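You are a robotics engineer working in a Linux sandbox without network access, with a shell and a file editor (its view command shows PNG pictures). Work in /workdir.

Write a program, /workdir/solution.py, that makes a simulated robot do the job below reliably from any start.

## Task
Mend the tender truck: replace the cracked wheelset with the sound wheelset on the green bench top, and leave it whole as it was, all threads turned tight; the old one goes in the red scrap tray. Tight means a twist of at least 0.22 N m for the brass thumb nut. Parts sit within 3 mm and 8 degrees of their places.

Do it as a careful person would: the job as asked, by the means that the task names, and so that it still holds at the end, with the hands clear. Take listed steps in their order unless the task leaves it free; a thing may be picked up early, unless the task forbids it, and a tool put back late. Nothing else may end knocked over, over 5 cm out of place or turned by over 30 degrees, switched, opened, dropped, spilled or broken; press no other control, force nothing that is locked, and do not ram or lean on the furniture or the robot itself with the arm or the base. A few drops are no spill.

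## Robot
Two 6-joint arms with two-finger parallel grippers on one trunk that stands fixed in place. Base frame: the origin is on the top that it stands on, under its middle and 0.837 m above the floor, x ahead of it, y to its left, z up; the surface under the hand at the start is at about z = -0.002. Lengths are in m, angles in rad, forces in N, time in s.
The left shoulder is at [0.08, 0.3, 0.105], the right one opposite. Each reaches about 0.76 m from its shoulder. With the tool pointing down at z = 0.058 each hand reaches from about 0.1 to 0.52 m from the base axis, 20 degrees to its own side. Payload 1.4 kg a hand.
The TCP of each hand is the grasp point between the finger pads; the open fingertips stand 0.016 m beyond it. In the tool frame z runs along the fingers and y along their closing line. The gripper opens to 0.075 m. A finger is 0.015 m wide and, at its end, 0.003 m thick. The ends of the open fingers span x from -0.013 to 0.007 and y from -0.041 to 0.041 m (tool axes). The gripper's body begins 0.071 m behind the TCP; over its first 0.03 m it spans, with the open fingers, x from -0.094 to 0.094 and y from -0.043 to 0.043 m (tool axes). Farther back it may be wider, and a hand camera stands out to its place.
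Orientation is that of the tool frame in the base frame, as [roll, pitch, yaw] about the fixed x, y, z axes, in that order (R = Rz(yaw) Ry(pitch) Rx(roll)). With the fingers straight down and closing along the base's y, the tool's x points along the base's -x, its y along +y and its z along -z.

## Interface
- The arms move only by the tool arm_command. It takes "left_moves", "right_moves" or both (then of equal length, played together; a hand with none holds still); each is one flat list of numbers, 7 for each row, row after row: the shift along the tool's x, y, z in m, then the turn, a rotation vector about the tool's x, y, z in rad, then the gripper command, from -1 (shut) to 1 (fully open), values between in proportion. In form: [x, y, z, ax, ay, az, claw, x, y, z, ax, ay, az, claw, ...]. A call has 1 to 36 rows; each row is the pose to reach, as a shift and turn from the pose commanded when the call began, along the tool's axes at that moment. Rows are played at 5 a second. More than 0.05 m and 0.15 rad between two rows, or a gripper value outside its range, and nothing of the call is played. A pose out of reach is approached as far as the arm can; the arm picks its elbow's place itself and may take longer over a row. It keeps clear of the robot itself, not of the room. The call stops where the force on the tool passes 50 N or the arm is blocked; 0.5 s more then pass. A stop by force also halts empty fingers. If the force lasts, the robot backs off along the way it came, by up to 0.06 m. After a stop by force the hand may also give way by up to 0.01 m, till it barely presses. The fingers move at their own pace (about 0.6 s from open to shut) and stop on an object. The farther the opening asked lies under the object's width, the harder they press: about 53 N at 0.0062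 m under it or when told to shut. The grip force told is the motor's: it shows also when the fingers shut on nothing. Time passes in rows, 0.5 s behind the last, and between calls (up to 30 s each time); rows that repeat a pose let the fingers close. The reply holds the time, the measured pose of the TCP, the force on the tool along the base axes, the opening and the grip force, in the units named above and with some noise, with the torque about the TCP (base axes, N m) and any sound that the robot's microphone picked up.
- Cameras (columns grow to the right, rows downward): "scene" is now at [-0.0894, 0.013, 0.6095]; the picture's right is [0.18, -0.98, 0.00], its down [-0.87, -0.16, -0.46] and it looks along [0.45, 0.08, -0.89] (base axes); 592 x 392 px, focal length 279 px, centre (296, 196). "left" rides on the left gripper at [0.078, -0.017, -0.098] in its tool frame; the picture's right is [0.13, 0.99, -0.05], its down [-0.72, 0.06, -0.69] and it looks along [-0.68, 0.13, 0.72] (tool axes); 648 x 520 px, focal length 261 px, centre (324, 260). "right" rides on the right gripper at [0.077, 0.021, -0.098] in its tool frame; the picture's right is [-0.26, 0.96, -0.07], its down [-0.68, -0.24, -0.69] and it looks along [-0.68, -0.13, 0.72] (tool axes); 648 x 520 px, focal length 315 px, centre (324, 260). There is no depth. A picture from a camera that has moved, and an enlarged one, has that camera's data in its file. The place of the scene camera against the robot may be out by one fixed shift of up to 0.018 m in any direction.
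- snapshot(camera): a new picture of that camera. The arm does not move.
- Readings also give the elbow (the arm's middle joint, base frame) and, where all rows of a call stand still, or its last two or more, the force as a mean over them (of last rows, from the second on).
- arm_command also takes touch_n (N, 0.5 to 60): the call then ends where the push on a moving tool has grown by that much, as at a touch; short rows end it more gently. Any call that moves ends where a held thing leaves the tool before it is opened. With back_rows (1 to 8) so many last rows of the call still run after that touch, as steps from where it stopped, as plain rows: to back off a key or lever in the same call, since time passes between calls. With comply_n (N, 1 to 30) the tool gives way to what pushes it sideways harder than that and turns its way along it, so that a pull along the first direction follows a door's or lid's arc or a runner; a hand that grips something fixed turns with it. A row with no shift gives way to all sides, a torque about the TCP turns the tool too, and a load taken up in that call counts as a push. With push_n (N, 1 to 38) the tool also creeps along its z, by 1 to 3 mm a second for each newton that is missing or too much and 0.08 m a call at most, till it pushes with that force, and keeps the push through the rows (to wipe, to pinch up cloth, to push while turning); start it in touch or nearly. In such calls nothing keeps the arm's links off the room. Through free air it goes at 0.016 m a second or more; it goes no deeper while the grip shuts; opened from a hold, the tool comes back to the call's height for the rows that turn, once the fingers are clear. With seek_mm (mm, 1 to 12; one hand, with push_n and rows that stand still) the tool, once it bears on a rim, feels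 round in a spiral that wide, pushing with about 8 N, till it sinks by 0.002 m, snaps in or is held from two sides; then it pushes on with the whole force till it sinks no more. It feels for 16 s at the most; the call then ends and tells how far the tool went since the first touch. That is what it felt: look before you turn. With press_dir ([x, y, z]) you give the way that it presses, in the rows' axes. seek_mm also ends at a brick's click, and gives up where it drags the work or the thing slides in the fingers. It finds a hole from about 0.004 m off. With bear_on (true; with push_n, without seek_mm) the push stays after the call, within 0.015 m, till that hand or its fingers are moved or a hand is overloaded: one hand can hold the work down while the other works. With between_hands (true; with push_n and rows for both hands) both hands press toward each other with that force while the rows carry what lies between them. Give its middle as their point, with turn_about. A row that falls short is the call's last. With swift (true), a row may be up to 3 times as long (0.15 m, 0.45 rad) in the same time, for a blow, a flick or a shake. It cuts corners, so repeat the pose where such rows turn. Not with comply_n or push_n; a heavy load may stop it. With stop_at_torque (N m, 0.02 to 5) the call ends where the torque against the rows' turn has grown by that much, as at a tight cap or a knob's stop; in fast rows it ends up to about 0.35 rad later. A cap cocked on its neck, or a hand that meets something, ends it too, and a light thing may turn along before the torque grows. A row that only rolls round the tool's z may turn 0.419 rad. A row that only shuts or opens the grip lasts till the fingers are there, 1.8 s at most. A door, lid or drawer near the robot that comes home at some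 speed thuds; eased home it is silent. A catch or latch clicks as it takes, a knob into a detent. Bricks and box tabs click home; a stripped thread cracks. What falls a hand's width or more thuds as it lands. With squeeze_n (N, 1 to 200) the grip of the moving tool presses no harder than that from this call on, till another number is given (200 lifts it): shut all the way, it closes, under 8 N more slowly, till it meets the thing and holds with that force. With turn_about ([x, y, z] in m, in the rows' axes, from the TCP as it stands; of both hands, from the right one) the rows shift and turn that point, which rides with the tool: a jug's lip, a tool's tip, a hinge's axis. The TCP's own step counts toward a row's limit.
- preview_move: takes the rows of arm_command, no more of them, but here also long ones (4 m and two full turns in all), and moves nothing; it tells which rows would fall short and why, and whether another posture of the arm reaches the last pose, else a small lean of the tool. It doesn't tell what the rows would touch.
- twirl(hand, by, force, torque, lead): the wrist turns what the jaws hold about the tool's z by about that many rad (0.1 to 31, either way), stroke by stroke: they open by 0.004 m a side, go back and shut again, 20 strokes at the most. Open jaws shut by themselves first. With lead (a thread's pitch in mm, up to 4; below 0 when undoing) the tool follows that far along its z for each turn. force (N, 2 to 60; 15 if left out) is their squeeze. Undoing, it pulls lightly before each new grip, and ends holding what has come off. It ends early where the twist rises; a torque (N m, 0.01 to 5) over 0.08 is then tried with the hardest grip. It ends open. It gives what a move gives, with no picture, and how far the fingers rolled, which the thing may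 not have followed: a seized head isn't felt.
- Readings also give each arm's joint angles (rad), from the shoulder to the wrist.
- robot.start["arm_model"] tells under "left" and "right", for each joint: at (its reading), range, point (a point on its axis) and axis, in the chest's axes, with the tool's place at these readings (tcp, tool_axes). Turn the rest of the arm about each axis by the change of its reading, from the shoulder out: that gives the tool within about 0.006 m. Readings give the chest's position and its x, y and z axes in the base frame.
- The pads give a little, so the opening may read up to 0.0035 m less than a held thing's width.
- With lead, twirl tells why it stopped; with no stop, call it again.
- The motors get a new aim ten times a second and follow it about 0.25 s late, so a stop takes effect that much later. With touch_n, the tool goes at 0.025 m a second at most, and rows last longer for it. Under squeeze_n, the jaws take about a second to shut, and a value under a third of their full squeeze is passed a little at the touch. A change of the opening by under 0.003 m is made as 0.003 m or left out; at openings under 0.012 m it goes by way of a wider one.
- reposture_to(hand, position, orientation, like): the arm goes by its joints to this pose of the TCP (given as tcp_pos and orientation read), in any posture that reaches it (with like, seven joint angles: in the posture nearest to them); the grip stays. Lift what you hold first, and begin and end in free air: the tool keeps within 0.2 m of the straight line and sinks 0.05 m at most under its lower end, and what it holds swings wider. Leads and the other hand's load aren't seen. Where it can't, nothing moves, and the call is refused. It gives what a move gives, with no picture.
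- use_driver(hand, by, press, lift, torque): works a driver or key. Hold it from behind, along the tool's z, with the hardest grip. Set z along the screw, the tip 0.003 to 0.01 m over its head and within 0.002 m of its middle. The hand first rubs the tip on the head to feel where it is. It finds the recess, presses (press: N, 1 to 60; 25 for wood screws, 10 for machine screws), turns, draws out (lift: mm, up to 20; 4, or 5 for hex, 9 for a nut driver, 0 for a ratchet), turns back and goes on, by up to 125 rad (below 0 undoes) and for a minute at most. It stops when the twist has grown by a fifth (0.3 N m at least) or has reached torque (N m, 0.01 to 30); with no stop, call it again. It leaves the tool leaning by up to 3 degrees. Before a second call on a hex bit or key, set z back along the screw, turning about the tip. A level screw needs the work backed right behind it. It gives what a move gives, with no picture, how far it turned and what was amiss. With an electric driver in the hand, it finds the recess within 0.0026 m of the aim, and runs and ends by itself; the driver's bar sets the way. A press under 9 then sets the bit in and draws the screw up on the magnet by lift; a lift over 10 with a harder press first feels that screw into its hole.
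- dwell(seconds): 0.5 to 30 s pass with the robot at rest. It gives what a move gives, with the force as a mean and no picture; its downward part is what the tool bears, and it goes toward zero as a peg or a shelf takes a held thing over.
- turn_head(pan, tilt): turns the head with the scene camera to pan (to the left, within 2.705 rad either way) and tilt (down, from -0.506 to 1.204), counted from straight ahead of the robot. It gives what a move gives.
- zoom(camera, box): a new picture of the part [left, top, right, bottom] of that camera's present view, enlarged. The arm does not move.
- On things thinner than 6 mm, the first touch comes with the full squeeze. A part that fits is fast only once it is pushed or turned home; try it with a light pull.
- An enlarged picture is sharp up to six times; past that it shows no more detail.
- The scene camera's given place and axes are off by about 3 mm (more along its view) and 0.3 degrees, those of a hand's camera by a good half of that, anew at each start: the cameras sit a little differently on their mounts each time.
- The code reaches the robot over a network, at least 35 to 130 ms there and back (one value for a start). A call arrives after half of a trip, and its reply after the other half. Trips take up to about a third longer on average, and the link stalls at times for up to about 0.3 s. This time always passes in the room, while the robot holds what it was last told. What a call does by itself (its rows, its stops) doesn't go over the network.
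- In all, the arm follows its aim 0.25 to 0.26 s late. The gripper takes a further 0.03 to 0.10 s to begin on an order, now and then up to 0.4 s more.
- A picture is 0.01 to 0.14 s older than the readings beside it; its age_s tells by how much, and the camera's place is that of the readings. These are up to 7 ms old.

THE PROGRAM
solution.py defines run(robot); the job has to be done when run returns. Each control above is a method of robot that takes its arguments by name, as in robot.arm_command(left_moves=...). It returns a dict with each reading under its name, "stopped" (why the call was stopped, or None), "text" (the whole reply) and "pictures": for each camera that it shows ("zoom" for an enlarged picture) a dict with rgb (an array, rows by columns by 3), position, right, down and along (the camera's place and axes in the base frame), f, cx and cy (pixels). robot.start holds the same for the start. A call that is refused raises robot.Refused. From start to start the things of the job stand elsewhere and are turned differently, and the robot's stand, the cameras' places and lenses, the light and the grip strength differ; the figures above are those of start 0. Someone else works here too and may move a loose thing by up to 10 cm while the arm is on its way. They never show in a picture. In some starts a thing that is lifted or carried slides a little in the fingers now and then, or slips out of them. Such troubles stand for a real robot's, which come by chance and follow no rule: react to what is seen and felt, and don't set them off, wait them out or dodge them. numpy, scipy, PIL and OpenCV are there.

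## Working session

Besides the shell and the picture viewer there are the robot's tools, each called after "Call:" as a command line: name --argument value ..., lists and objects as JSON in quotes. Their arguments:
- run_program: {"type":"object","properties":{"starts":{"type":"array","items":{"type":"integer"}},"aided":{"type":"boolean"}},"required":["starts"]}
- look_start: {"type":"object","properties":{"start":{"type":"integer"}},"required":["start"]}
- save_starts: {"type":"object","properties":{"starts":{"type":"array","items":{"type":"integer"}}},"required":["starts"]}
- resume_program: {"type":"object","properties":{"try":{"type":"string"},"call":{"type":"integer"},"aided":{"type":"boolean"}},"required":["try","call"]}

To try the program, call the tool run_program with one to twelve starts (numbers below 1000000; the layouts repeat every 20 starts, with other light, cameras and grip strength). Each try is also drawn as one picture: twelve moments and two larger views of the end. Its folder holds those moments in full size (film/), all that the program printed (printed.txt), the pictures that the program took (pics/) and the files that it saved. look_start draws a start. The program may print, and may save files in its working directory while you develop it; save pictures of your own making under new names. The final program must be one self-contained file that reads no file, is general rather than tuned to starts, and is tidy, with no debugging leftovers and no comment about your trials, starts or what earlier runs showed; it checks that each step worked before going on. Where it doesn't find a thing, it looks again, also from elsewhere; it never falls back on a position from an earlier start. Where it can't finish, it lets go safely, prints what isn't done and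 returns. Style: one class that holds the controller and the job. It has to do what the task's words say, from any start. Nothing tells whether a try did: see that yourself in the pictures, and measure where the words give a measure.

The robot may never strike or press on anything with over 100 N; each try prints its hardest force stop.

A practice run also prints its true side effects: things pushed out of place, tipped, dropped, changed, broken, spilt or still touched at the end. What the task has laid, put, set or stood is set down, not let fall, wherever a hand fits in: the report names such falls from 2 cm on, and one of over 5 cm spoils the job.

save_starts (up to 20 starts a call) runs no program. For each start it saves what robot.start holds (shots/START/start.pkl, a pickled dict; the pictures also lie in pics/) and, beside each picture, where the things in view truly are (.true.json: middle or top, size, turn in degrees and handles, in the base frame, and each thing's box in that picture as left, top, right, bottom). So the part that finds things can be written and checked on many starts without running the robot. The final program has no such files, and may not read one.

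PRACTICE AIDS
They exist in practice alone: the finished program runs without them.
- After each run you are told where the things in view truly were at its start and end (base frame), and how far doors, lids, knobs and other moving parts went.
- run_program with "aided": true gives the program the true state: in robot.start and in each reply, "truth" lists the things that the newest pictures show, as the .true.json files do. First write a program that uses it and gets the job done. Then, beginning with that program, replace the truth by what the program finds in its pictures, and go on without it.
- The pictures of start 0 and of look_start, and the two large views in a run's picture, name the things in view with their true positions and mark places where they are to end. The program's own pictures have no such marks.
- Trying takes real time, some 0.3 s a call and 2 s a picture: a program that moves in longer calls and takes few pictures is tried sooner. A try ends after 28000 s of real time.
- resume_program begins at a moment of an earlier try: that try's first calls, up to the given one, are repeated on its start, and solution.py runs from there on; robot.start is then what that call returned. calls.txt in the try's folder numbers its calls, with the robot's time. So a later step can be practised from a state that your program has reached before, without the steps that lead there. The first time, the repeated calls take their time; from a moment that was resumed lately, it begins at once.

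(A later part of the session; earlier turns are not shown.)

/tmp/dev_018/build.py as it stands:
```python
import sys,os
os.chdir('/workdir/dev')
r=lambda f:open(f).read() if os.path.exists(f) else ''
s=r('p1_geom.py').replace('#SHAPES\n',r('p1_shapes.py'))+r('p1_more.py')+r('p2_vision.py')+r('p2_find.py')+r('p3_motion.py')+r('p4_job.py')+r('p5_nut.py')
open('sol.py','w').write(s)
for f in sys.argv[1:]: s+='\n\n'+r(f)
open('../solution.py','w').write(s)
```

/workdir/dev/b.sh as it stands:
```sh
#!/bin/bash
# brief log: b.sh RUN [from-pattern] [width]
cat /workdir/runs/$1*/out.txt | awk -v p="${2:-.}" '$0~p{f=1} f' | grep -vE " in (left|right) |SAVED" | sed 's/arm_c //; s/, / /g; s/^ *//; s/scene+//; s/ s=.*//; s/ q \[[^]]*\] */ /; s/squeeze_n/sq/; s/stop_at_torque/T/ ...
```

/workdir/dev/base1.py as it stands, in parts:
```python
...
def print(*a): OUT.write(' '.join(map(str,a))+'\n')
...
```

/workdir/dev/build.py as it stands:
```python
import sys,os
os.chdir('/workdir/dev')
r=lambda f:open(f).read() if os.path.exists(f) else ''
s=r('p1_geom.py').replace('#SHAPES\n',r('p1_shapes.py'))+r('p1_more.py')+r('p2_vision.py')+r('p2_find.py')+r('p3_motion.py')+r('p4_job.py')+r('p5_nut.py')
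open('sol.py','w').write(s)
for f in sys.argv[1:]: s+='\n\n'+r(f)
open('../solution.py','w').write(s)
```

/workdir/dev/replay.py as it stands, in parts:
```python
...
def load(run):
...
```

Call:
run_program --starts '[87,223,213,244,250,295,288,220,217,262,259,201]' --aided true

```text
start 87: the program ran to its end; ended at 726 s after 796 calls; force stops 0; side effects: none; picture: runs/039_start87/film.png
truly, at the start (base frame, m): sound wheelset middle [0.251, 0.06, 0.043], turned -88.0 degrees; sound wheelset middle [0.174, -0.194, 0.022], turned 105.0 degrees; maple keeper plate middle [0.253, 0.007, 0.052], turned -88.0 degrees; brass thumb nut middle [0.253, 0.007, 0.064], turned -88.0 degrees; cracked wheelset middle [0.255, -0.045, 0.043], turned -88.0 degrees; red scrap tray top [0.23, 0.224, -0.002], turned -91.0 degrees; round smokebox front middle [0.373, -0.326, 0.017], turned -102.0 degrees; red scrap tray middle [0.23, 0.224, 0.007], turned -91.0 degrees; tender truck leaflet middle [0.472, -0.045, 0.116], turned -83.0 degrees; notched wheelset holder middle [0.174, -0.194, 0.01], turned -75.0 degrees; locomotive boiler leaflet middle [0.506, -0.594, 0.116], turned -77.0 degrees; red headlamp middle [0.17, -0.505, 0.019], turned 56.0 degrees; tall oak dome middle [0.13, -0.474, 0.025], turned -38.0 degrees; long dowel-hole holder middle [0.147, -0.488, 0.002], turned -38.0 degrees; walnut tender truck middle [0.253, 0.007, 0.034], turned -88.0 degrees; banded locomotive boiler middle [0.305, -0.621, 0.049], turned -93.0 degrees
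truly, at the end (base frame, m): sound wheelset middle [0.25, 0.059, 0.043], turned -88.0 degrees; sound wheelset middle [0.255, -0.045, 0.043], turned 92.0 degrees; maple keeper plate middle [0.252, 0.008, 0.052], turned -88.0 degrees; brass thumb nut middle [0.253, 0.008, 0.064], turned 64.0 degrees; cracked wheelset middle [0.206, 0.201, 0.022], turned 117.0 degrees; red scrap tray top [0.23, 0.224, -0.002], turned -91.0 degrees; round smokebox front middle [0.373, -0.326, 0.017], turned -102.0 degrees; red scrap tray middle [0.23, 0.224, 0.007], turned -91.0 degrees; notched wheelset holder middle [0.174, -0.194, 0.01], turned -75.0 degrees; brass bell middle [0.09, -0.444, 0.02], turned -38.0 degrees; long dowel-hole holder middle [0.147, -0.488, 0.002], turned -38.0 degrees; banded locomotive boiler middle [0.305, -0.621, 0.049], turned -93.0 degrees; walnut tender truck middle [0.253, 0.008, 0.034], turned -88.0 degrees; tender truck leaflet middle [0.472, -0.045, 0.116], turned -83.0 degrees; locomotive boiler leaflet middle [0.506, -0.594, 0.116], turned -77.0 degrees
The truck is mended, and the cracked wheelset lies in the scrap tray.

start 223: the program ran to its end; ended at 804 s after 921 calls; force stops 0; side effects: none; picture: runs/039_start223/film.png
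truly, at the start (base frame, m): sound wheelset middle [0.311, 0.022, 0.044], turned -94.0 degrees; sound wheelset middle [0.243, -0.245, 0.021], turned 59.0 degrees; maple keeper plate middle [0.307, -0.033, 0.054], turned -94.0 degrees; brass thumb nut middle [0.307, -0.033, 0.066], turned -94.0 degrees; cracked wheelset middle [0.303, -0.089, 0.044], turned -94.0 degrees; red scrap tray top [0.331, 0.203, -0.004], turned -95.0 degrees; round smokebox front middle [0.332, -0.37, 0.014], turned -69.0 degrees; red scrap tray middle [0.331, 0.203, 0.005], turned -95.0 degrees; notched wheelset holder middle [0.243, -0.244, 0.009], turned -121.0 degrees; tender truck leaflet middle [0.569, -0.077, 0.112], turned -98.0 degrees; walnut tender truck middle [0.307, -0.033, 0.034], turned -94.0 degrees; brass bell middle [0.119, -0.488, 0.017], turned -86.0 degrees; banded locomotive boiler middle [0.332, -0.652, 0.044], turned -86.0 degrees; tall oak dome middle [0.123, -0.543, 0.021], turned -86.0 degrees; long dowel-hole holder middle [0.125, -0.568, 0.0], turned -86.0 degrees; locomotive boiler leaflet middle [0.554, -0.711, 0.112], turned -94.0 degrees
truly, at the end (base frame, m): sound wheelset middle [0.311, 0.022, 0.044], turned -94.0 degrees; sound wheelset middle [0.304, -0.088, 0.044], turned 86.0 degrees; maple keeper plate middle [0.308, -0.033, 0.054], turned -94.0 degrees; brass thumb nut middle [0.308, -0.033, 0.066], turned 112.0 degrees; cracked wheelset middle [0.331, 0.214, 0.022], turned -65.0 degrees; notched wheelset holder middle [0.243, -0.245, 0.009], turned -121.0 degrees; round smokebox front middle [0.332, -0.37, 0.014], turned -69.0 degrees; red scrap tray middle [0.331, 0.203, 0.005], turned -95.0 degrees; brass bell middle [0.119, -0.488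, 0.017], turned -86.0 degrees; tall oak dome middle [0.123, -0.543, 0.021], turned -86.0 degrees; walnut tender truck middle [0.308, -0.033, 0.034], turned -94.0 degrees; long dowel-hole holder middle [0.125, -0.568, 0.0], turned -86.0 degrees; banded locomotive boiler middle [0.332, -0.652, 0.044], turned -86.0 degrees; tender truck leaflet middle [0.569, -0.077, 0.112], turned -98.0 degrees
The truck is mended, and the cracked wheelset lies in the scrap tray.

start 213: the program ran to its end; ended at 695 s after 678 calls; force stops 0; side effects: none; picture: runs/039_start213/film.png
truly, at the start (base frame, m): sound wheelset middle [0.207, -0.032, 0.051], turned -93.0 degrees; sound wheelset middle [0.253, -0.319, 0.028], turned -63.0 degrees; maple keeper plate middle [0.204, -0.09, 0.062], turned -93.0 degrees; brass thumb nut middle [0.204, -0.09, 0.075], turned -93.0 degrees; cracked wheelset middle [0.2, -0.148, 0.051], turned -93.0 degrees; red scrap tray top [0.223, 0.16, 0.001], turned -81.0 degrees; notched wheelset holder middle [0.254, -0.319, 0.015], turned -63.0 degrees; round smokebox front middle [0.285, -0.446, 0.023], turned -85.0 degrees; tender truck leaflet middle [0.464, -0.151, 0.154], turned -96.0 degrees; red scrap tray middle [0.223, 0.16, 0.011], turned -81.0 degrees; walnut tender truck middle [0.204, -0.09, 0.041], turned -93.0 degrees; brass bell middle [0.038, -0.618, 0.028], turned -99.0 degrees
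truly, at the end (base frame, m): sound wheelset middle [0.208, -0.032, 0.051], turned -94.0 degrees; sound wheelset middle [0.2, -0.148, 0.051], turned 86.0 degrees; maple keeper plate middle [0.204, -0.09, 0.062], turned -93.0 degrees; brass thumb nut middle [0.204, -0.09, 0.075], turned 138.0 degrees; cracked wheelset middle [0.223, 0.172, 0.028], turned -51.0 degrees; notched wheelset holder middle [0.253, -0.319, 0.015], turned -63.0 degrees; round smokebox front middle [0.285, -0.446, 0.023], turned -85.0 degrees; red scrap tray middle [0.223, 0.16, 0.011], turned -81.0 degrees; tender truck leaflet middle [0.464, -0.151, 0.154], turned -96.0 degrees; walnut tender truck middle [0.204, -0.09, 0.041], turned -93.0 degrees; brass bell middle [0.038, -0.618, 0.028], turned -99.0 degrees
The truck is mended, and the cracked wheelset lies in the scrap tray.

start 244: the program ran to its end; ended at 989 s after 938 calls; force stops 0; side effects: none; picture: runs/039_start244/film.png
truly, at the start (base frame, m): sound wheelset middle [0.253, 0.028, 0.047], turned -89.0 degrees; sound wheelset middle [0.219, -0.216, 0.025], turned 72.0 degrees; maple keeper plate middle [0.254, -0.026, 0.056], turned -89.0 degrees; brass thumb nut middle [0.254, -0.026, 0.068], turned -89.0 degrees; cracked wheelset middle [0.255, -0.079, 0.047], turned -89.0 degrees; red scrap tray top [0.234, 0.202, 0.0], turned -79.0 degrees; round smokebox front middle [0.296, -0.343, 0.018], turned -64.0 degrees; notched wheelset holder middle [0.219, -0.216, 0.013], turned -108.0 degrees; red scrap tray middle [0.234, 0.202, 0.008], turned -79.0 degrees; tall oak dome middle [0.179, -0.467, 0.026], turned -70.0 degrees; long dowel-hole holder middle [0.187, -0.488, 0.005], turned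 -70.0 degrees; tender truck leaflet middle [0.464, -0.092, 0.12], turned -90.0 degrees; walnut tender truck middle [0.254, -0.026, 0.038], turned -89.0 degrees; banded locomotive boiler middle [0.331, -0.614, 0.049], turned -96.0 degrees; locomotive boiler leaflet middle [0.542, -0.632, 0.12], turned -89.0 degrees
truly, at the end (base frame, m): sound wheelset middle [0.253, 0.028, 0.047], turned -90.0 degrees; sound wheelset middle [0.255, -0.079, 0.047], turned 91.0 degrees; maple keeper plate middle [0.254, -0.026, 0.056], turned -88.0 degrees; brass thumb nut middle [0.254, -0.026, 0.068], turned 155.0 degrees; cracked wheelset middle [0.236, 0.2, 0.025], turned -79.0 degrees; round smokebox front middle [0.296, -0.343, 0.018], turned -64.0 degrees; notched wheelset holder middle [0.219, -0.216, 0.013], turned -108.0 degrees; red scrap tray middle [0.234, 0.202, 0.008], turned -79.0 degrees; tall oak dome middle [0.179, -0.467, 0.026], turned -70.0 degrees; long dowel-hole holder middle [0.187, -0.488, 0.005], turned -70.0 degrees; red headlamp middle [0.197, -0.516, 0.021], turned 20.0 degrees; tender truck leaflet middle [0.464, -0.092, 0.12], turned -90.0 degrees; banded locomotive boiler middle [0.331, -0.614, 0.049], turned -96.0 degrees; walnut tender truck middle [0.254, -0.026, 0.038], turned -89.0 degrees; locomotive boiler leaflet middle [0.542, -0.632, 0.12], turned -89.0 degrees
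The truck is mended, and the cracked wheelset lies in the scrap tray.

start 250: the program ran to its end; ended at 1055 s after 1177 calls; force stops 0; side effects: none; picture: runs/039_start250/film.png
truly, at the start (base frame, m): sound wheelset middle [0.345, 0.072, 0.055], turned -86.0 degrees; sound wheelset middle [0.352, -0.251, 0.031], turned -112.0 degrees; maple keeper plate middle [0.35, 0.014, 0.065], turned -86.0 degrees; brass thumb nut middle [0.35, 0.014, 0.078], turned -86.0 degrees; cracked wheelset middle [0.354, -0.044, 0.055], turned -86.0 degrees; red scrap tray top [0.315, 0.256, 0.004], turned -86.0 degrees; notched wheelset holder middle [0.351, -0.252, 0.018], turned -112.0 degrees; red scrap tray middle [0.315, 0.256, 0.013], turned -86.0 degrees; round smokebox front middle [0.398, -0.414, 0.024], turned -32.0 degrees; brass bell middle [0.268, -0.529, 0.028], turned -100.0 degrees; walnut tender truck middle [0.35, 0.014, 0.045], turned -86.0 degrees; tender truck leaflet middle [0.611, -0.057, 0.138], turned -88.0 degrees; tall oak dome middle [0.258, -0.585, 0.033], turned -100.0 degrees; long dowel-hole holder middle [0.254, -0.609, 0.009], turned -100.0 degrees; red headlamp middle [0.248, -0.641, 0.027], turned -10.0 degrees; banded locomotive boiler middle [0.452, -0.689, 0.059], turned -92.0 degrees
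truly, at the end (base frame, m): sound wheelset middle [0.345, 0.072, 0.055], turned -86.0 degrees; sound wheelset middle [0.355, -0.044, 0.055], turned -86.0 degrees; maple keeper plate middle [0.35, 0.014, 0.065], turned -85.0 degrees; brass thumb nut middle [0.35, 0.014, 0.078], turned -111.0 degrees; cracked wheelset middle [0.321, 0.257, 0.031], turned -56.0 degrees; red scrap tray middle [0.315, 0.256, 0.013], turned -86.0 degrees; notched wheelset holder middle [0.351, -0.252, 0.018], turned -112.0 degrees; round smokebox front middle [0.398, -0.414, 0.024], turned -32.0 degrees; brass bell middle [0.268, -0.529, 0.028], turned -100.0 degrees; tall oak dome middle [0.258, -0.585, 0.033], turned -100.0 degrees; long dowel-hole holder middle [0.254, -0.609, 0.009], turned -100.0 degrees; walnut tender truck middle [0.35, 0.014, 0.045], turned -86.0 degrees; tender truck leaflet middle [0.611, -0.057, 0.138], turned -88.0 degrees; banded locomotive boiler middle [0.452, -0.689, 0.059], turned -92.0 degrees
The truck is mended, and the cracked wheelset lies in the scrap tray.

start 295: the program ran to its end; ended at 689 s after 824 calls; force stops 0; side effects: none; picture: runs/039_start295/film.png
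truly, at the start (base frame, m): sound wheelset middle [0.247, 0.075, 0.043], turned -91.0 degrees; sound wheelset middle [0.291, -0.199, 0.022], turned 93.0 degrees; maple keeper plate middle [0.247, 0.022, 0.052], turned -91.0 degrees; brass thumb nut middle [0.247, 0.022, 0.064], turned -91.0 degrees; cracked wheelset middle [0.246, -0.03, 0.043], turned -91.0 degrees; red scrap tray top [0.237, 0.249, -0.003], turned -87.0 degrees; round smokebox front middle [0.366, -0.337, 0.016], turned -35.0 degrees; notched wheelset holder middle [0.291, -0.199, 0.01], turned -87.0 degrees; red scrap tray middle [0.237, 0.249, 0.005], turned -87.0 degrees; tender truck leaflet middle [0.486, 0.048, 0.114], turned -90.0 degrees; walnut tender truck middle [0.247, 0.022, 0.034], turned -91.0 degrees; banded locomotive boiler middle [0.267, -0.548, 0.049], turned -90.0 degrees; brass bell middle [0.127, -0.428, 0.02], turned -104.0 degrees; locomotive boiler leaflet middle [0.518, -0.595, 0.114], turned -91.0 degrees; tall oak dome middle [0.115, -0.477, 0.024], turned -104.0 degrees; long dowel-hole holder middle [0.11, -0.498, 0.002], turned -104.0 degrees
truly, at the end (base frame, m): sound wheelset middle [0.246, 0.075, 0.043], turned -90.0 degrees; sound wheelset middle [0.246, -0.03, 0.043], turned 89.0 degrees; maple keeper plate middle [0.246, 0.023, 0.052], turned -91.0 degrees; brass thumb nut middle [0.246, 0.023, 0.064], turned 84.0 degrees; cracked wheelset middle [0.236, 0.246, 0.022], turned -87.0 degrees; red scrap tray top [0.237, 0.249, -0.003], turned -87.0 degrees; red scrap tray middle [0.237, 0.249, 0.005], turned -87.0 degrees; round smokebox front middle [0.366, -0.337, 0.016], turned -35.0 degrees; notched wheelset holder middle [0.291, -0.199, 0.01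], turned -87.0 degrees; banded locomotive boiler middle [0.267, -0.548, 0.049], turned -90.0 degrees; long dowel-hole holder middle [0.11, -0.498, 0.002], turned -104.0 degrees; red headlamp middle [0.103, -0.525, 0.019], turned -14.0 degrees; walnut tender truck middle [0.246, 0.023, 0.034], turned -91.0 degrees; tender truck leaflet middle [0.486, 0.048, 0.114], turned -90.0 degrees; locomotive boiler leaflet middle [0.518, -0.595, 0.114], turned -91.0 degrees
The truck is mended, and the cracked wheelset lies in the scrap tray.

start 288: the program ran to its end; ended at 858 s after 907 calls; force stops 0; side effects: none; picture: runs/039_start288/film.png
truly, at the start (base frame, m): sound wheelset middle [0.29, 0.134, 0.049], turned -84.0 degrees; sound wheelset middle [0.163, -0.105, 0.027], turned 85.0 degrees; maple keeper plate middle [0.295, 0.081, 0.058], turned -84.0 degrees; brass thumb nut middle [0.295, 0.081, 0.07], turned -84.0 degrees; cracked wheelset middle [0.301, 0.028, 0.049], turned -84.0 degrees; red scrap tray top [0.279, 0.277, 0.002], turned -87.0 degrees; round smokebox front middle [0.439, -0.269, 0.019], turned -134.0 degrees; brass bell middle [0.326, -0.338, 0.022], turned -110.0 degrees; tender truck leaflet middle [0.489, 0.224, 0.11], turned -79.0 degrees; tall oak dome middle [0.309, -0.385, 0.026], turned -110.0 degrees; long dowel-hole holder middle [0.301, -0.405, 0.006], turned -110.0 degrees; red scrap tray middle [0.279, 0.277, 0.01], turned -87.0 degrees; red headlamp middle [0.291, -0.432, 0.021], turned -20.0 degrees; banded locomotive boiler middle [0.406, -0.509, 0.048], turned -97.0 degrees; walnut tender truck middle [0.295, 0.081, 0.04], turned -84.0 degrees; locomotive boiler leaflet middle [0.626,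 -0.481, 0.11], turned -84.0 degrees
truly, at the end (base frame, m): sound wheelset middle [0.29, 0.134, 0.049], turned -84.0 degrees; sound wheelset middle [0.302, 0.028, 0.049], turned 96.0 degrees; maple keeper plate middle [0.296, 0.081, 0.058], turned -84.0 degrees; brass thumb nut middle [0.296, 0.081, 0.07], turned -102.0 degrees; cracked wheelset middle [0.279, 0.285, 0.027], turned -56.0 degrees; brass bell middle [0.326, -0.338, 0.022], turned -110.0 degrees; tall oak dome middle [0.309, -0.385, 0.026], turned -110.0 degrees; red scrap tray middle [0.279, 0.277, 0.01], turned -87.0 degrees; red headlamp middle [0.291, -0.432, 0.021], turned -20.0 degrees; long dowel-hole holder middle [0.301, -0.405, 0.006], turned -110.0 degrees; round smokebox front middle [0.439, -0.269, 0.019], turned -134.0 degrees; tender truck leaflet middle [0.489, 0.224, 0.11], turned -79.0 degrees; banded locomotive boiler middle [0.406, -0.509, 0.048], turned -97.0 degrees; notched wheelset holder middle [0.163, -0.105, 0.015], turned -95.0 degrees; walnut tender truck middle [0.296, 0.081, 0.04], turned -84.0 degrees; short dowel-hole holder middle [0.29, -0.627, 0.006], turned -84.0 degrees
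The truck is mended, and the cracked wheelset lies in the scrap tray.

start 220: the program ran to its end; ended at 798 s after 842 calls; force stops 0; side effects: none; picture: runs/039_start220/film.png
truly, at the start (base frame, m): sound wheelset middle [0.315, 0.077, 0.052], turned -94.0 degrees; sound wheelset middle [0.167, -0.179, 0.029], turned -68.0 degrees; maple keeper plate middle [0.311, 0.019, 0.063], turned -94.0 degrees; brass thumb nut middle [0.311, 0.019, 0.075], turned -94.0 degrees; cracked wheelset middle [0.307, -0.039, 0.052], turned -94.0 degrees; red scrap tray top [0.318, 0.274, 0.002], turned -96.0 degrees; round smokebox front middle [0.36, -0.318, 0.024], turned -81.0 degrees; red scrap tray middle [0.318, 0.274, 0.012], turned -96.0 degrees; tender truck leaflet middle [0.534, 0.057, 0.16], turned -91.0 degrees; notched wheelset holder middle [0.167, -0.179, 0.016], turned -68.0 degrees; walnut tender truck middle [0.311, 0.019, 0.042], turned -94.0 degrees; brass bell middle [0.102, -0.492, 0.028], turned -85.0 degrees; tall oak dome middle [0.107, -0.549, 0.033], turned -85.0 degrees; banded locomotive boiler middle [0.327, -0.677, 0.061], turned -115.0 degrees; long dowel-hole holder middle [0.11, -0.575, 0.008], turned -85.0 degrees; locomotive boiler leaflet middle [0.57, -0.686, 0.16], turned -94.0 degrees
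truly, at the end (base frame, m): sound wheelset middle [0.314, 0.076, 0.052], turned -94.0 degrees; sound wheelset middle [0.306, -0.039, 0.052], turned -94.0 degrees; maple keeper plate middle [0.312, 0.019, 0.063], turned -94.0 degrees; brass thumb nut middle [0.311, 0.019, 0.075], turned -149.0 degrees; cracked wheelset middle [0.321, 0.278, 0.029], turned 54.0 degrees; red scrap tray top [0.318, 0.274, 0.002], turned -96.0 degrees; round smokebox front middle [0.36, -0.318, 0.024], turned -81.0 degrees; red scrap tray middle [0.318, 0.274, 0.012], turned -96.0 degrees; notched wheelset holder middle [0.167, -0.179, 0.016], turned -68.0 degrees; tall oak dome middle [0.107, -0.549, 0.033], turned -85.0 degrees; walnut tender truck middle [0.311, 0.019, 0.042], turned -94.0 degrees; long dowel-hole holder middle [0.11, -0.575, 0.008], turned -85.0 degrees; red headlamp middle [0.112, -0.607, 0.027], turned 6.0 degrees; tender truck leaflet middle [0.534, 0.057, 0.16], turned -91.0 degrees; banded locomotive boiler middle [0.327, -0.677, 0.061], turned -115.0 degrees
The truck is mended, and the cracked wheelset lies in the scrap tray.

start 217: the program ran to its end; ended at 708 s after 812 calls; force stops 0; side effects: none; picture: runs/039_start217/film.png
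truly, at the start (base frame, m): sound wheelset middle [0.333, -0.036, 0.048], turned -90.0 degrees; sound wheelset middle [0.346, -0.336, 0.025], turned -61.0 degrees; maple keeper plate middle [0.333, -0.093, 0.058], turned -90.0 degrees; brass thumb nut middle [0.333, -0.093, 0.071], turned -90.0 degrees; cracked wheelset middle [0.332, -0.15, 0.048], turned -90.0 degrees; red scrap tray top [0.332, 0.148, -0.001], turned -89.0 degrees; notched wheelset holder middle [0.346, -0.335, 0.013], turned -61.0 degrees; round smokebox front middle [0.419, -0.433, 0.019], turned -36.0 degrees; red scrap tray middle [0.332, 0.148, 0.009], turned -89.0 degrees; tender truck leaflet middle [0.599, -0.198, 0.129], turned -84.0 degrees; walnut tender truck middle [0.333, -0.093, 0.039], turned -90.0 degrees; brass bell middle [0.195, -0.557, 0.022], turned -83.0 degrees; tall oak dome middle [0.202, -0.614, 0.026], turned -83.0 degrees; long dowel-hole holder middle [0.205, -0.639, 0.003], turned -83.0 degrees; red headlamp middle [0.209, -0.672, 0.021], turned 7.0 degrees; banded locomotive boiler middle [0.349, -0.724, 0.051], turned -99.0 degrees
truly, at the end (base frame, m): sound wheelset middle [0.332, -0.036, 0.048], turned -91.0 degrees; sound wheelset middle [0.333, -0.149, 0.048], turned 89.0 degrees; maple keeper plate middle [0.333, -0.093, 0.058], turned -90.0 degrees; brass thumb nut middle [0.333, -0.093, 0.071], turned -39.0 degrees; cracked wheelset middle [0.34, 0.142, 0.026], turned -60.0 degrees; notched wheelset holder middle [0.346, -0.336, 0.013], turned -61.0 degrees; round smokebox front middle [0.419, -0.433, 0.019], turned -36.0 degrees; red scrap tray middle [0.332, 0.148, 0.009], turned -89.0 degrees; walnut tender truck middle [0.333, -0.093,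 0.039], turned -90.0 degrees; brass bell middle [0.195, -0.557, 0.022], turned -83.0 degrees; tall oak dome middle [0.202, -0.614, 0.026], turned -83.0 degrees; tender truck leaflet middle [0.599, -0.198, 0.129], turned -84.0 degrees; long dowel-hole holder middle [0.205, -0.639, 0.003], turned -83.0 degrees; red headlamp middle [0.209, -0.672, 0.021], turned 7.0 degrees; banded locomotive boiler middle [0.349, -0.724, 0.051], turned -99.0 degrees
The truck is mended, and the cracked wheelset lies in the scrap tray.

start 262: the program ran to its end; ended at 761 s after 879 calls; force stops 0; side effects: none; picture: runs/039_start262/film.png
truly, at the start (base frame, m): sound wheelset middle [0.332, 0.019, 0.051], turned -89.0 degrees; sound wheelset middle [0.362, -0.201, 0.028], turned -69.0 degrees; maple keeper plate middle [0.334, -0.037, 0.061], turned -89.0 degrees; brass thumb nut middle [0.334, -0.037, 0.073], turned -89.0 degrees; cracked wheelset middle [0.335, -0.093, 0.051], turned -89.0 degrees; red scrap tray top [0.327, 0.206, 0.003], turned -94.0 degrees; notched wheelset holder middle [0.362, -0.201, 0.016], turned -69.0 degrees; red scrap tray middle [0.327, 0.206, 0.012], turned -94.0 degrees; round smokebox front middle [0.459, -0.445, 0.025], turned -113.0 degrees; walnut tender truck middle [0.334, -0.037, 0.041], turned -89.0 degrees; tender truck leaflet middle [0.571, -0.025, 0.153], turned -78.0 degrees; locomotive boiler leaflet middle [0.614, -0.681, 0.153], turned -85.0 degrees; banded locomotive boiler middle [0.403, -0.733, 0.06], turned -99.0 degrees
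truly, at the end (base frame, m): sound wheelset middle [0.334, 0.019, 0.051], turned -89.0 degrees; sound wheelset middle [0.334, -0.093, 0.051], turned 91.0 degrees; maple keeper plate middle [0.334, -0.037, 0.061], turned -89.0 degrees; brass thumb nut middle [0.334, -0.037, 0.073], turned -74.0 degrees; cracked wheelset middle [0.334, 0.206, 0.029], turned -65.0 degrees; red scrap tray top [0.327, 0.206, 0.003], turned -94.0 degrees; red scrap tray middle [0.327, 0.206, 0.012], turned -94.0 degrees; notched wheelset holder middle [0.362, -0.201, 0.016], turned -69.0 degrees; brass bell middle [0.252, -0.549, 0.028], turned -125.0 degrees; round smokebox front middle [0.459, -0.445, 0.025], turned -113.0 degrees; tall oak dome middle [0.222, -0.593, 0.032], turned -125.0 degrees; walnut tender truck middle [0.334, -0.037, 0.041], turned -89.0 degrees; long dowel-hole holder middle [0.208, -0.612, 0.008], turned -125.0 degrees; red headlamp middle [0.191, -0.636, 0.027], turned -35.0 degrees; tender truck leaflet middle [0.571, -0.025, 0.153], turned -78.0 degrees; banded locomotive boiler middle [0.403, -0.733, 0.06], turned -99.0 degrees
The truck is mended, and the cracked wheelset lies in the scrap tray.

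start 259: the program ran to its end; ended at 693 s after 820 calls; force stops 0; side effects: none; picture: runs/039_start259/film.png
truly, at the start (base frame, m): sound wheelset middle [0.321, -0.006, 0.044], turned -91.0 degrees; sound wheelset middle [0.169, -0.19, 0.021], turned -72.0 degrees; maple keeper plate middle [0.32, -0.061, 0.054], turned -91.0 degrees; brass thumb nut middle [0.32, -0.061, 0.066], turned -91.0 degrees; cracked wheelset middle [0.319, -0.117, 0.044], turned -91.0 degrees; red scrap tray top [0.299, 0.175, -0.005], turned -91.0 degrees; round smokebox front middle [0.359, -0.454, 0.015], turned -47.0 degrees; red scrap tray middle [0.299, 0.175, 0.004], turned -91.0 degrees; tender truck leaflet middle [0.592, -0.163, 0.114], turned -92.0 degrees; walnut tender truck middle [0.32, -0.061, 0.034], turned -91.0 degrees; notched wheelset holder middle [0.169, -0.191, 0.009], turned -72.0 degrees; brass bell middle [0.213, -0.562, 0.018], turned -111.0 degrees; tall oak dome middle [0.193, -0.613, 0.022], turned -111.0 degrees; long dowel-hole holder middle [0.184, -0.636, 0.0], turned -111.0 degrees; red headlamp middle [0.172, -0.665, 0.017], turned -21.0 degrees
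truly, at the end (base frame, m): sound wheelset middle [0.321, -0.006, 0.044], turned -91.0 degrees; sound wheelset middle [0.32, -0.116, 0.044], turned -91.0 degrees; maple keeper plate middle [0.32, -0.061, 0.054], turned -91.0 degrees; brass thumb nut middle [0.32, -0.061, 0.066], turned -178.0 degrees; cracked wheelset middle [0.307, 0.176, 0.021], turned -90.0 degrees; red scrap tray top [0.307, 0.174, -0.005], turned -91.0 degrees; notched wheelset holder middle [0.169, -0.191, 0.009], turned -72.0 degrees; round smokebox front middle [0.359, -0.454, 0.015], turned -47.0 degrees; red scrap tray middle [0.307, 0.174, 0.004], turned -91.0 degrees; brass bell middle [0.213, -0.562, 0.018], turned -111.0 degrees; walnut tender truck middle [0.32, -0.061, 0.034], turned -91.0 degrees; tender truck leaflet middle [0.592, -0.163, 0.114], turned -92.0 degrees; long dowel-hole holder middle [0.184, -0.636, 0.0], turned -111.0 degrees
The truck is mended, and the cracked wheelset lies in the scrap tray.

start 201: the program ran to its end; ended at 751 s after 798 calls; force stops 0; side effects: none; picture: runs/039_start201/film.png
truly, at the start (base frame, m): sound wheelset middle [0.285, 0.011, 0.046], turned -92.0 degrees; sound wheelset middle [0.177, -0.231, 0.024], turned -71.0 degrees; maple keeper plate middle [0.283, -0.043, 0.055], turned -92.0 degrees; brass thumb nut middle [0.283, -0.043, 0.067], turned -92.0 degrees; cracked wheelset middle [0.281, -0.096, 0.046], turned -92.0 degrees; red scrap tray top [0.294, 0.16, -0.001], turned -93.0 degrees; tender truck leaflet middle [0.499, -0.14, 0.122], turned -93.0 degrees; round smokebox front middle [0.288, -0.427, 0.016], turned -80.0 degrees; red scrap tray middle [0.294, 0.16, 0.008], turned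 -93.0 degrees; notched wheelset holder middle [0.178, -0.231, 0.012], turned -71.0 degrees; walnut tender truck middle [0.283, -0.043, 0.036], turned -92.0 degrees; brass bell middle [0.161, -0.466, 0.02], turned -92.0 degrees; tall oak dome middle [0.159, -0.517, 0.024], turned -92.0 degrees; long dowel-hole holder middle [0.158, -0.539, 0.003], turned -92.0 degrees; red headlamp middle [0.157, -0.568, 0.019], turned -2.0 degrees; banded locomotive boiler middle [0.284, -0.655, 0.047], turned -92.0 degrees
truly, at the end (base frame, m): sound wheelset middle [0.286, 0.011, 0.046], turned -92.0 degrees; sound wheelset middle [0.281, -0.096, 0.046], turned -92.0 degrees; maple keeper plate middle [0.284, -0.042, 0.055], turned -92.0 degrees; brass thumb nut middle [0.284, -0.042, 0.067], turned -39.0 degrees; cracked wheelset middle [0.299, 0.159, 0.024], turned -94.0 degrees; red scrap tray top [0.294, 0.16, -0.001], turned -93.0 degrees; notched wheelset holder middle [0.178, -0.231, 0.012], turned -71.0 degrees; round smokebox front middle [0.288, -0.427, 0.016], turned -80.0 degrees; red scrap tray middle [0.294, 0.16, 0.008], turned -93.0 degrees; brass bell middle [0.161, -0.466, 0.02], turned -92.0 degrees; tall oak dome middle [0.159, -0.517, 0.024], turned -92.0 degrees; tender truck leaflet middle [0.499, -0.14, 0.122], turned -93.0 degrees; walnut tender truck middle [0.284, -0.042, 0.036], turned -92.0 degrees; long dowel-hole holder middle [0.158, -0.539, 0.003], turned -92.0 degrees; banded locomotive boiler middle [0.284, -0.655, 0.047], turned -92.0 degrees
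The truck is mended, and the cracked wheelset lies in the scrap tray.
```

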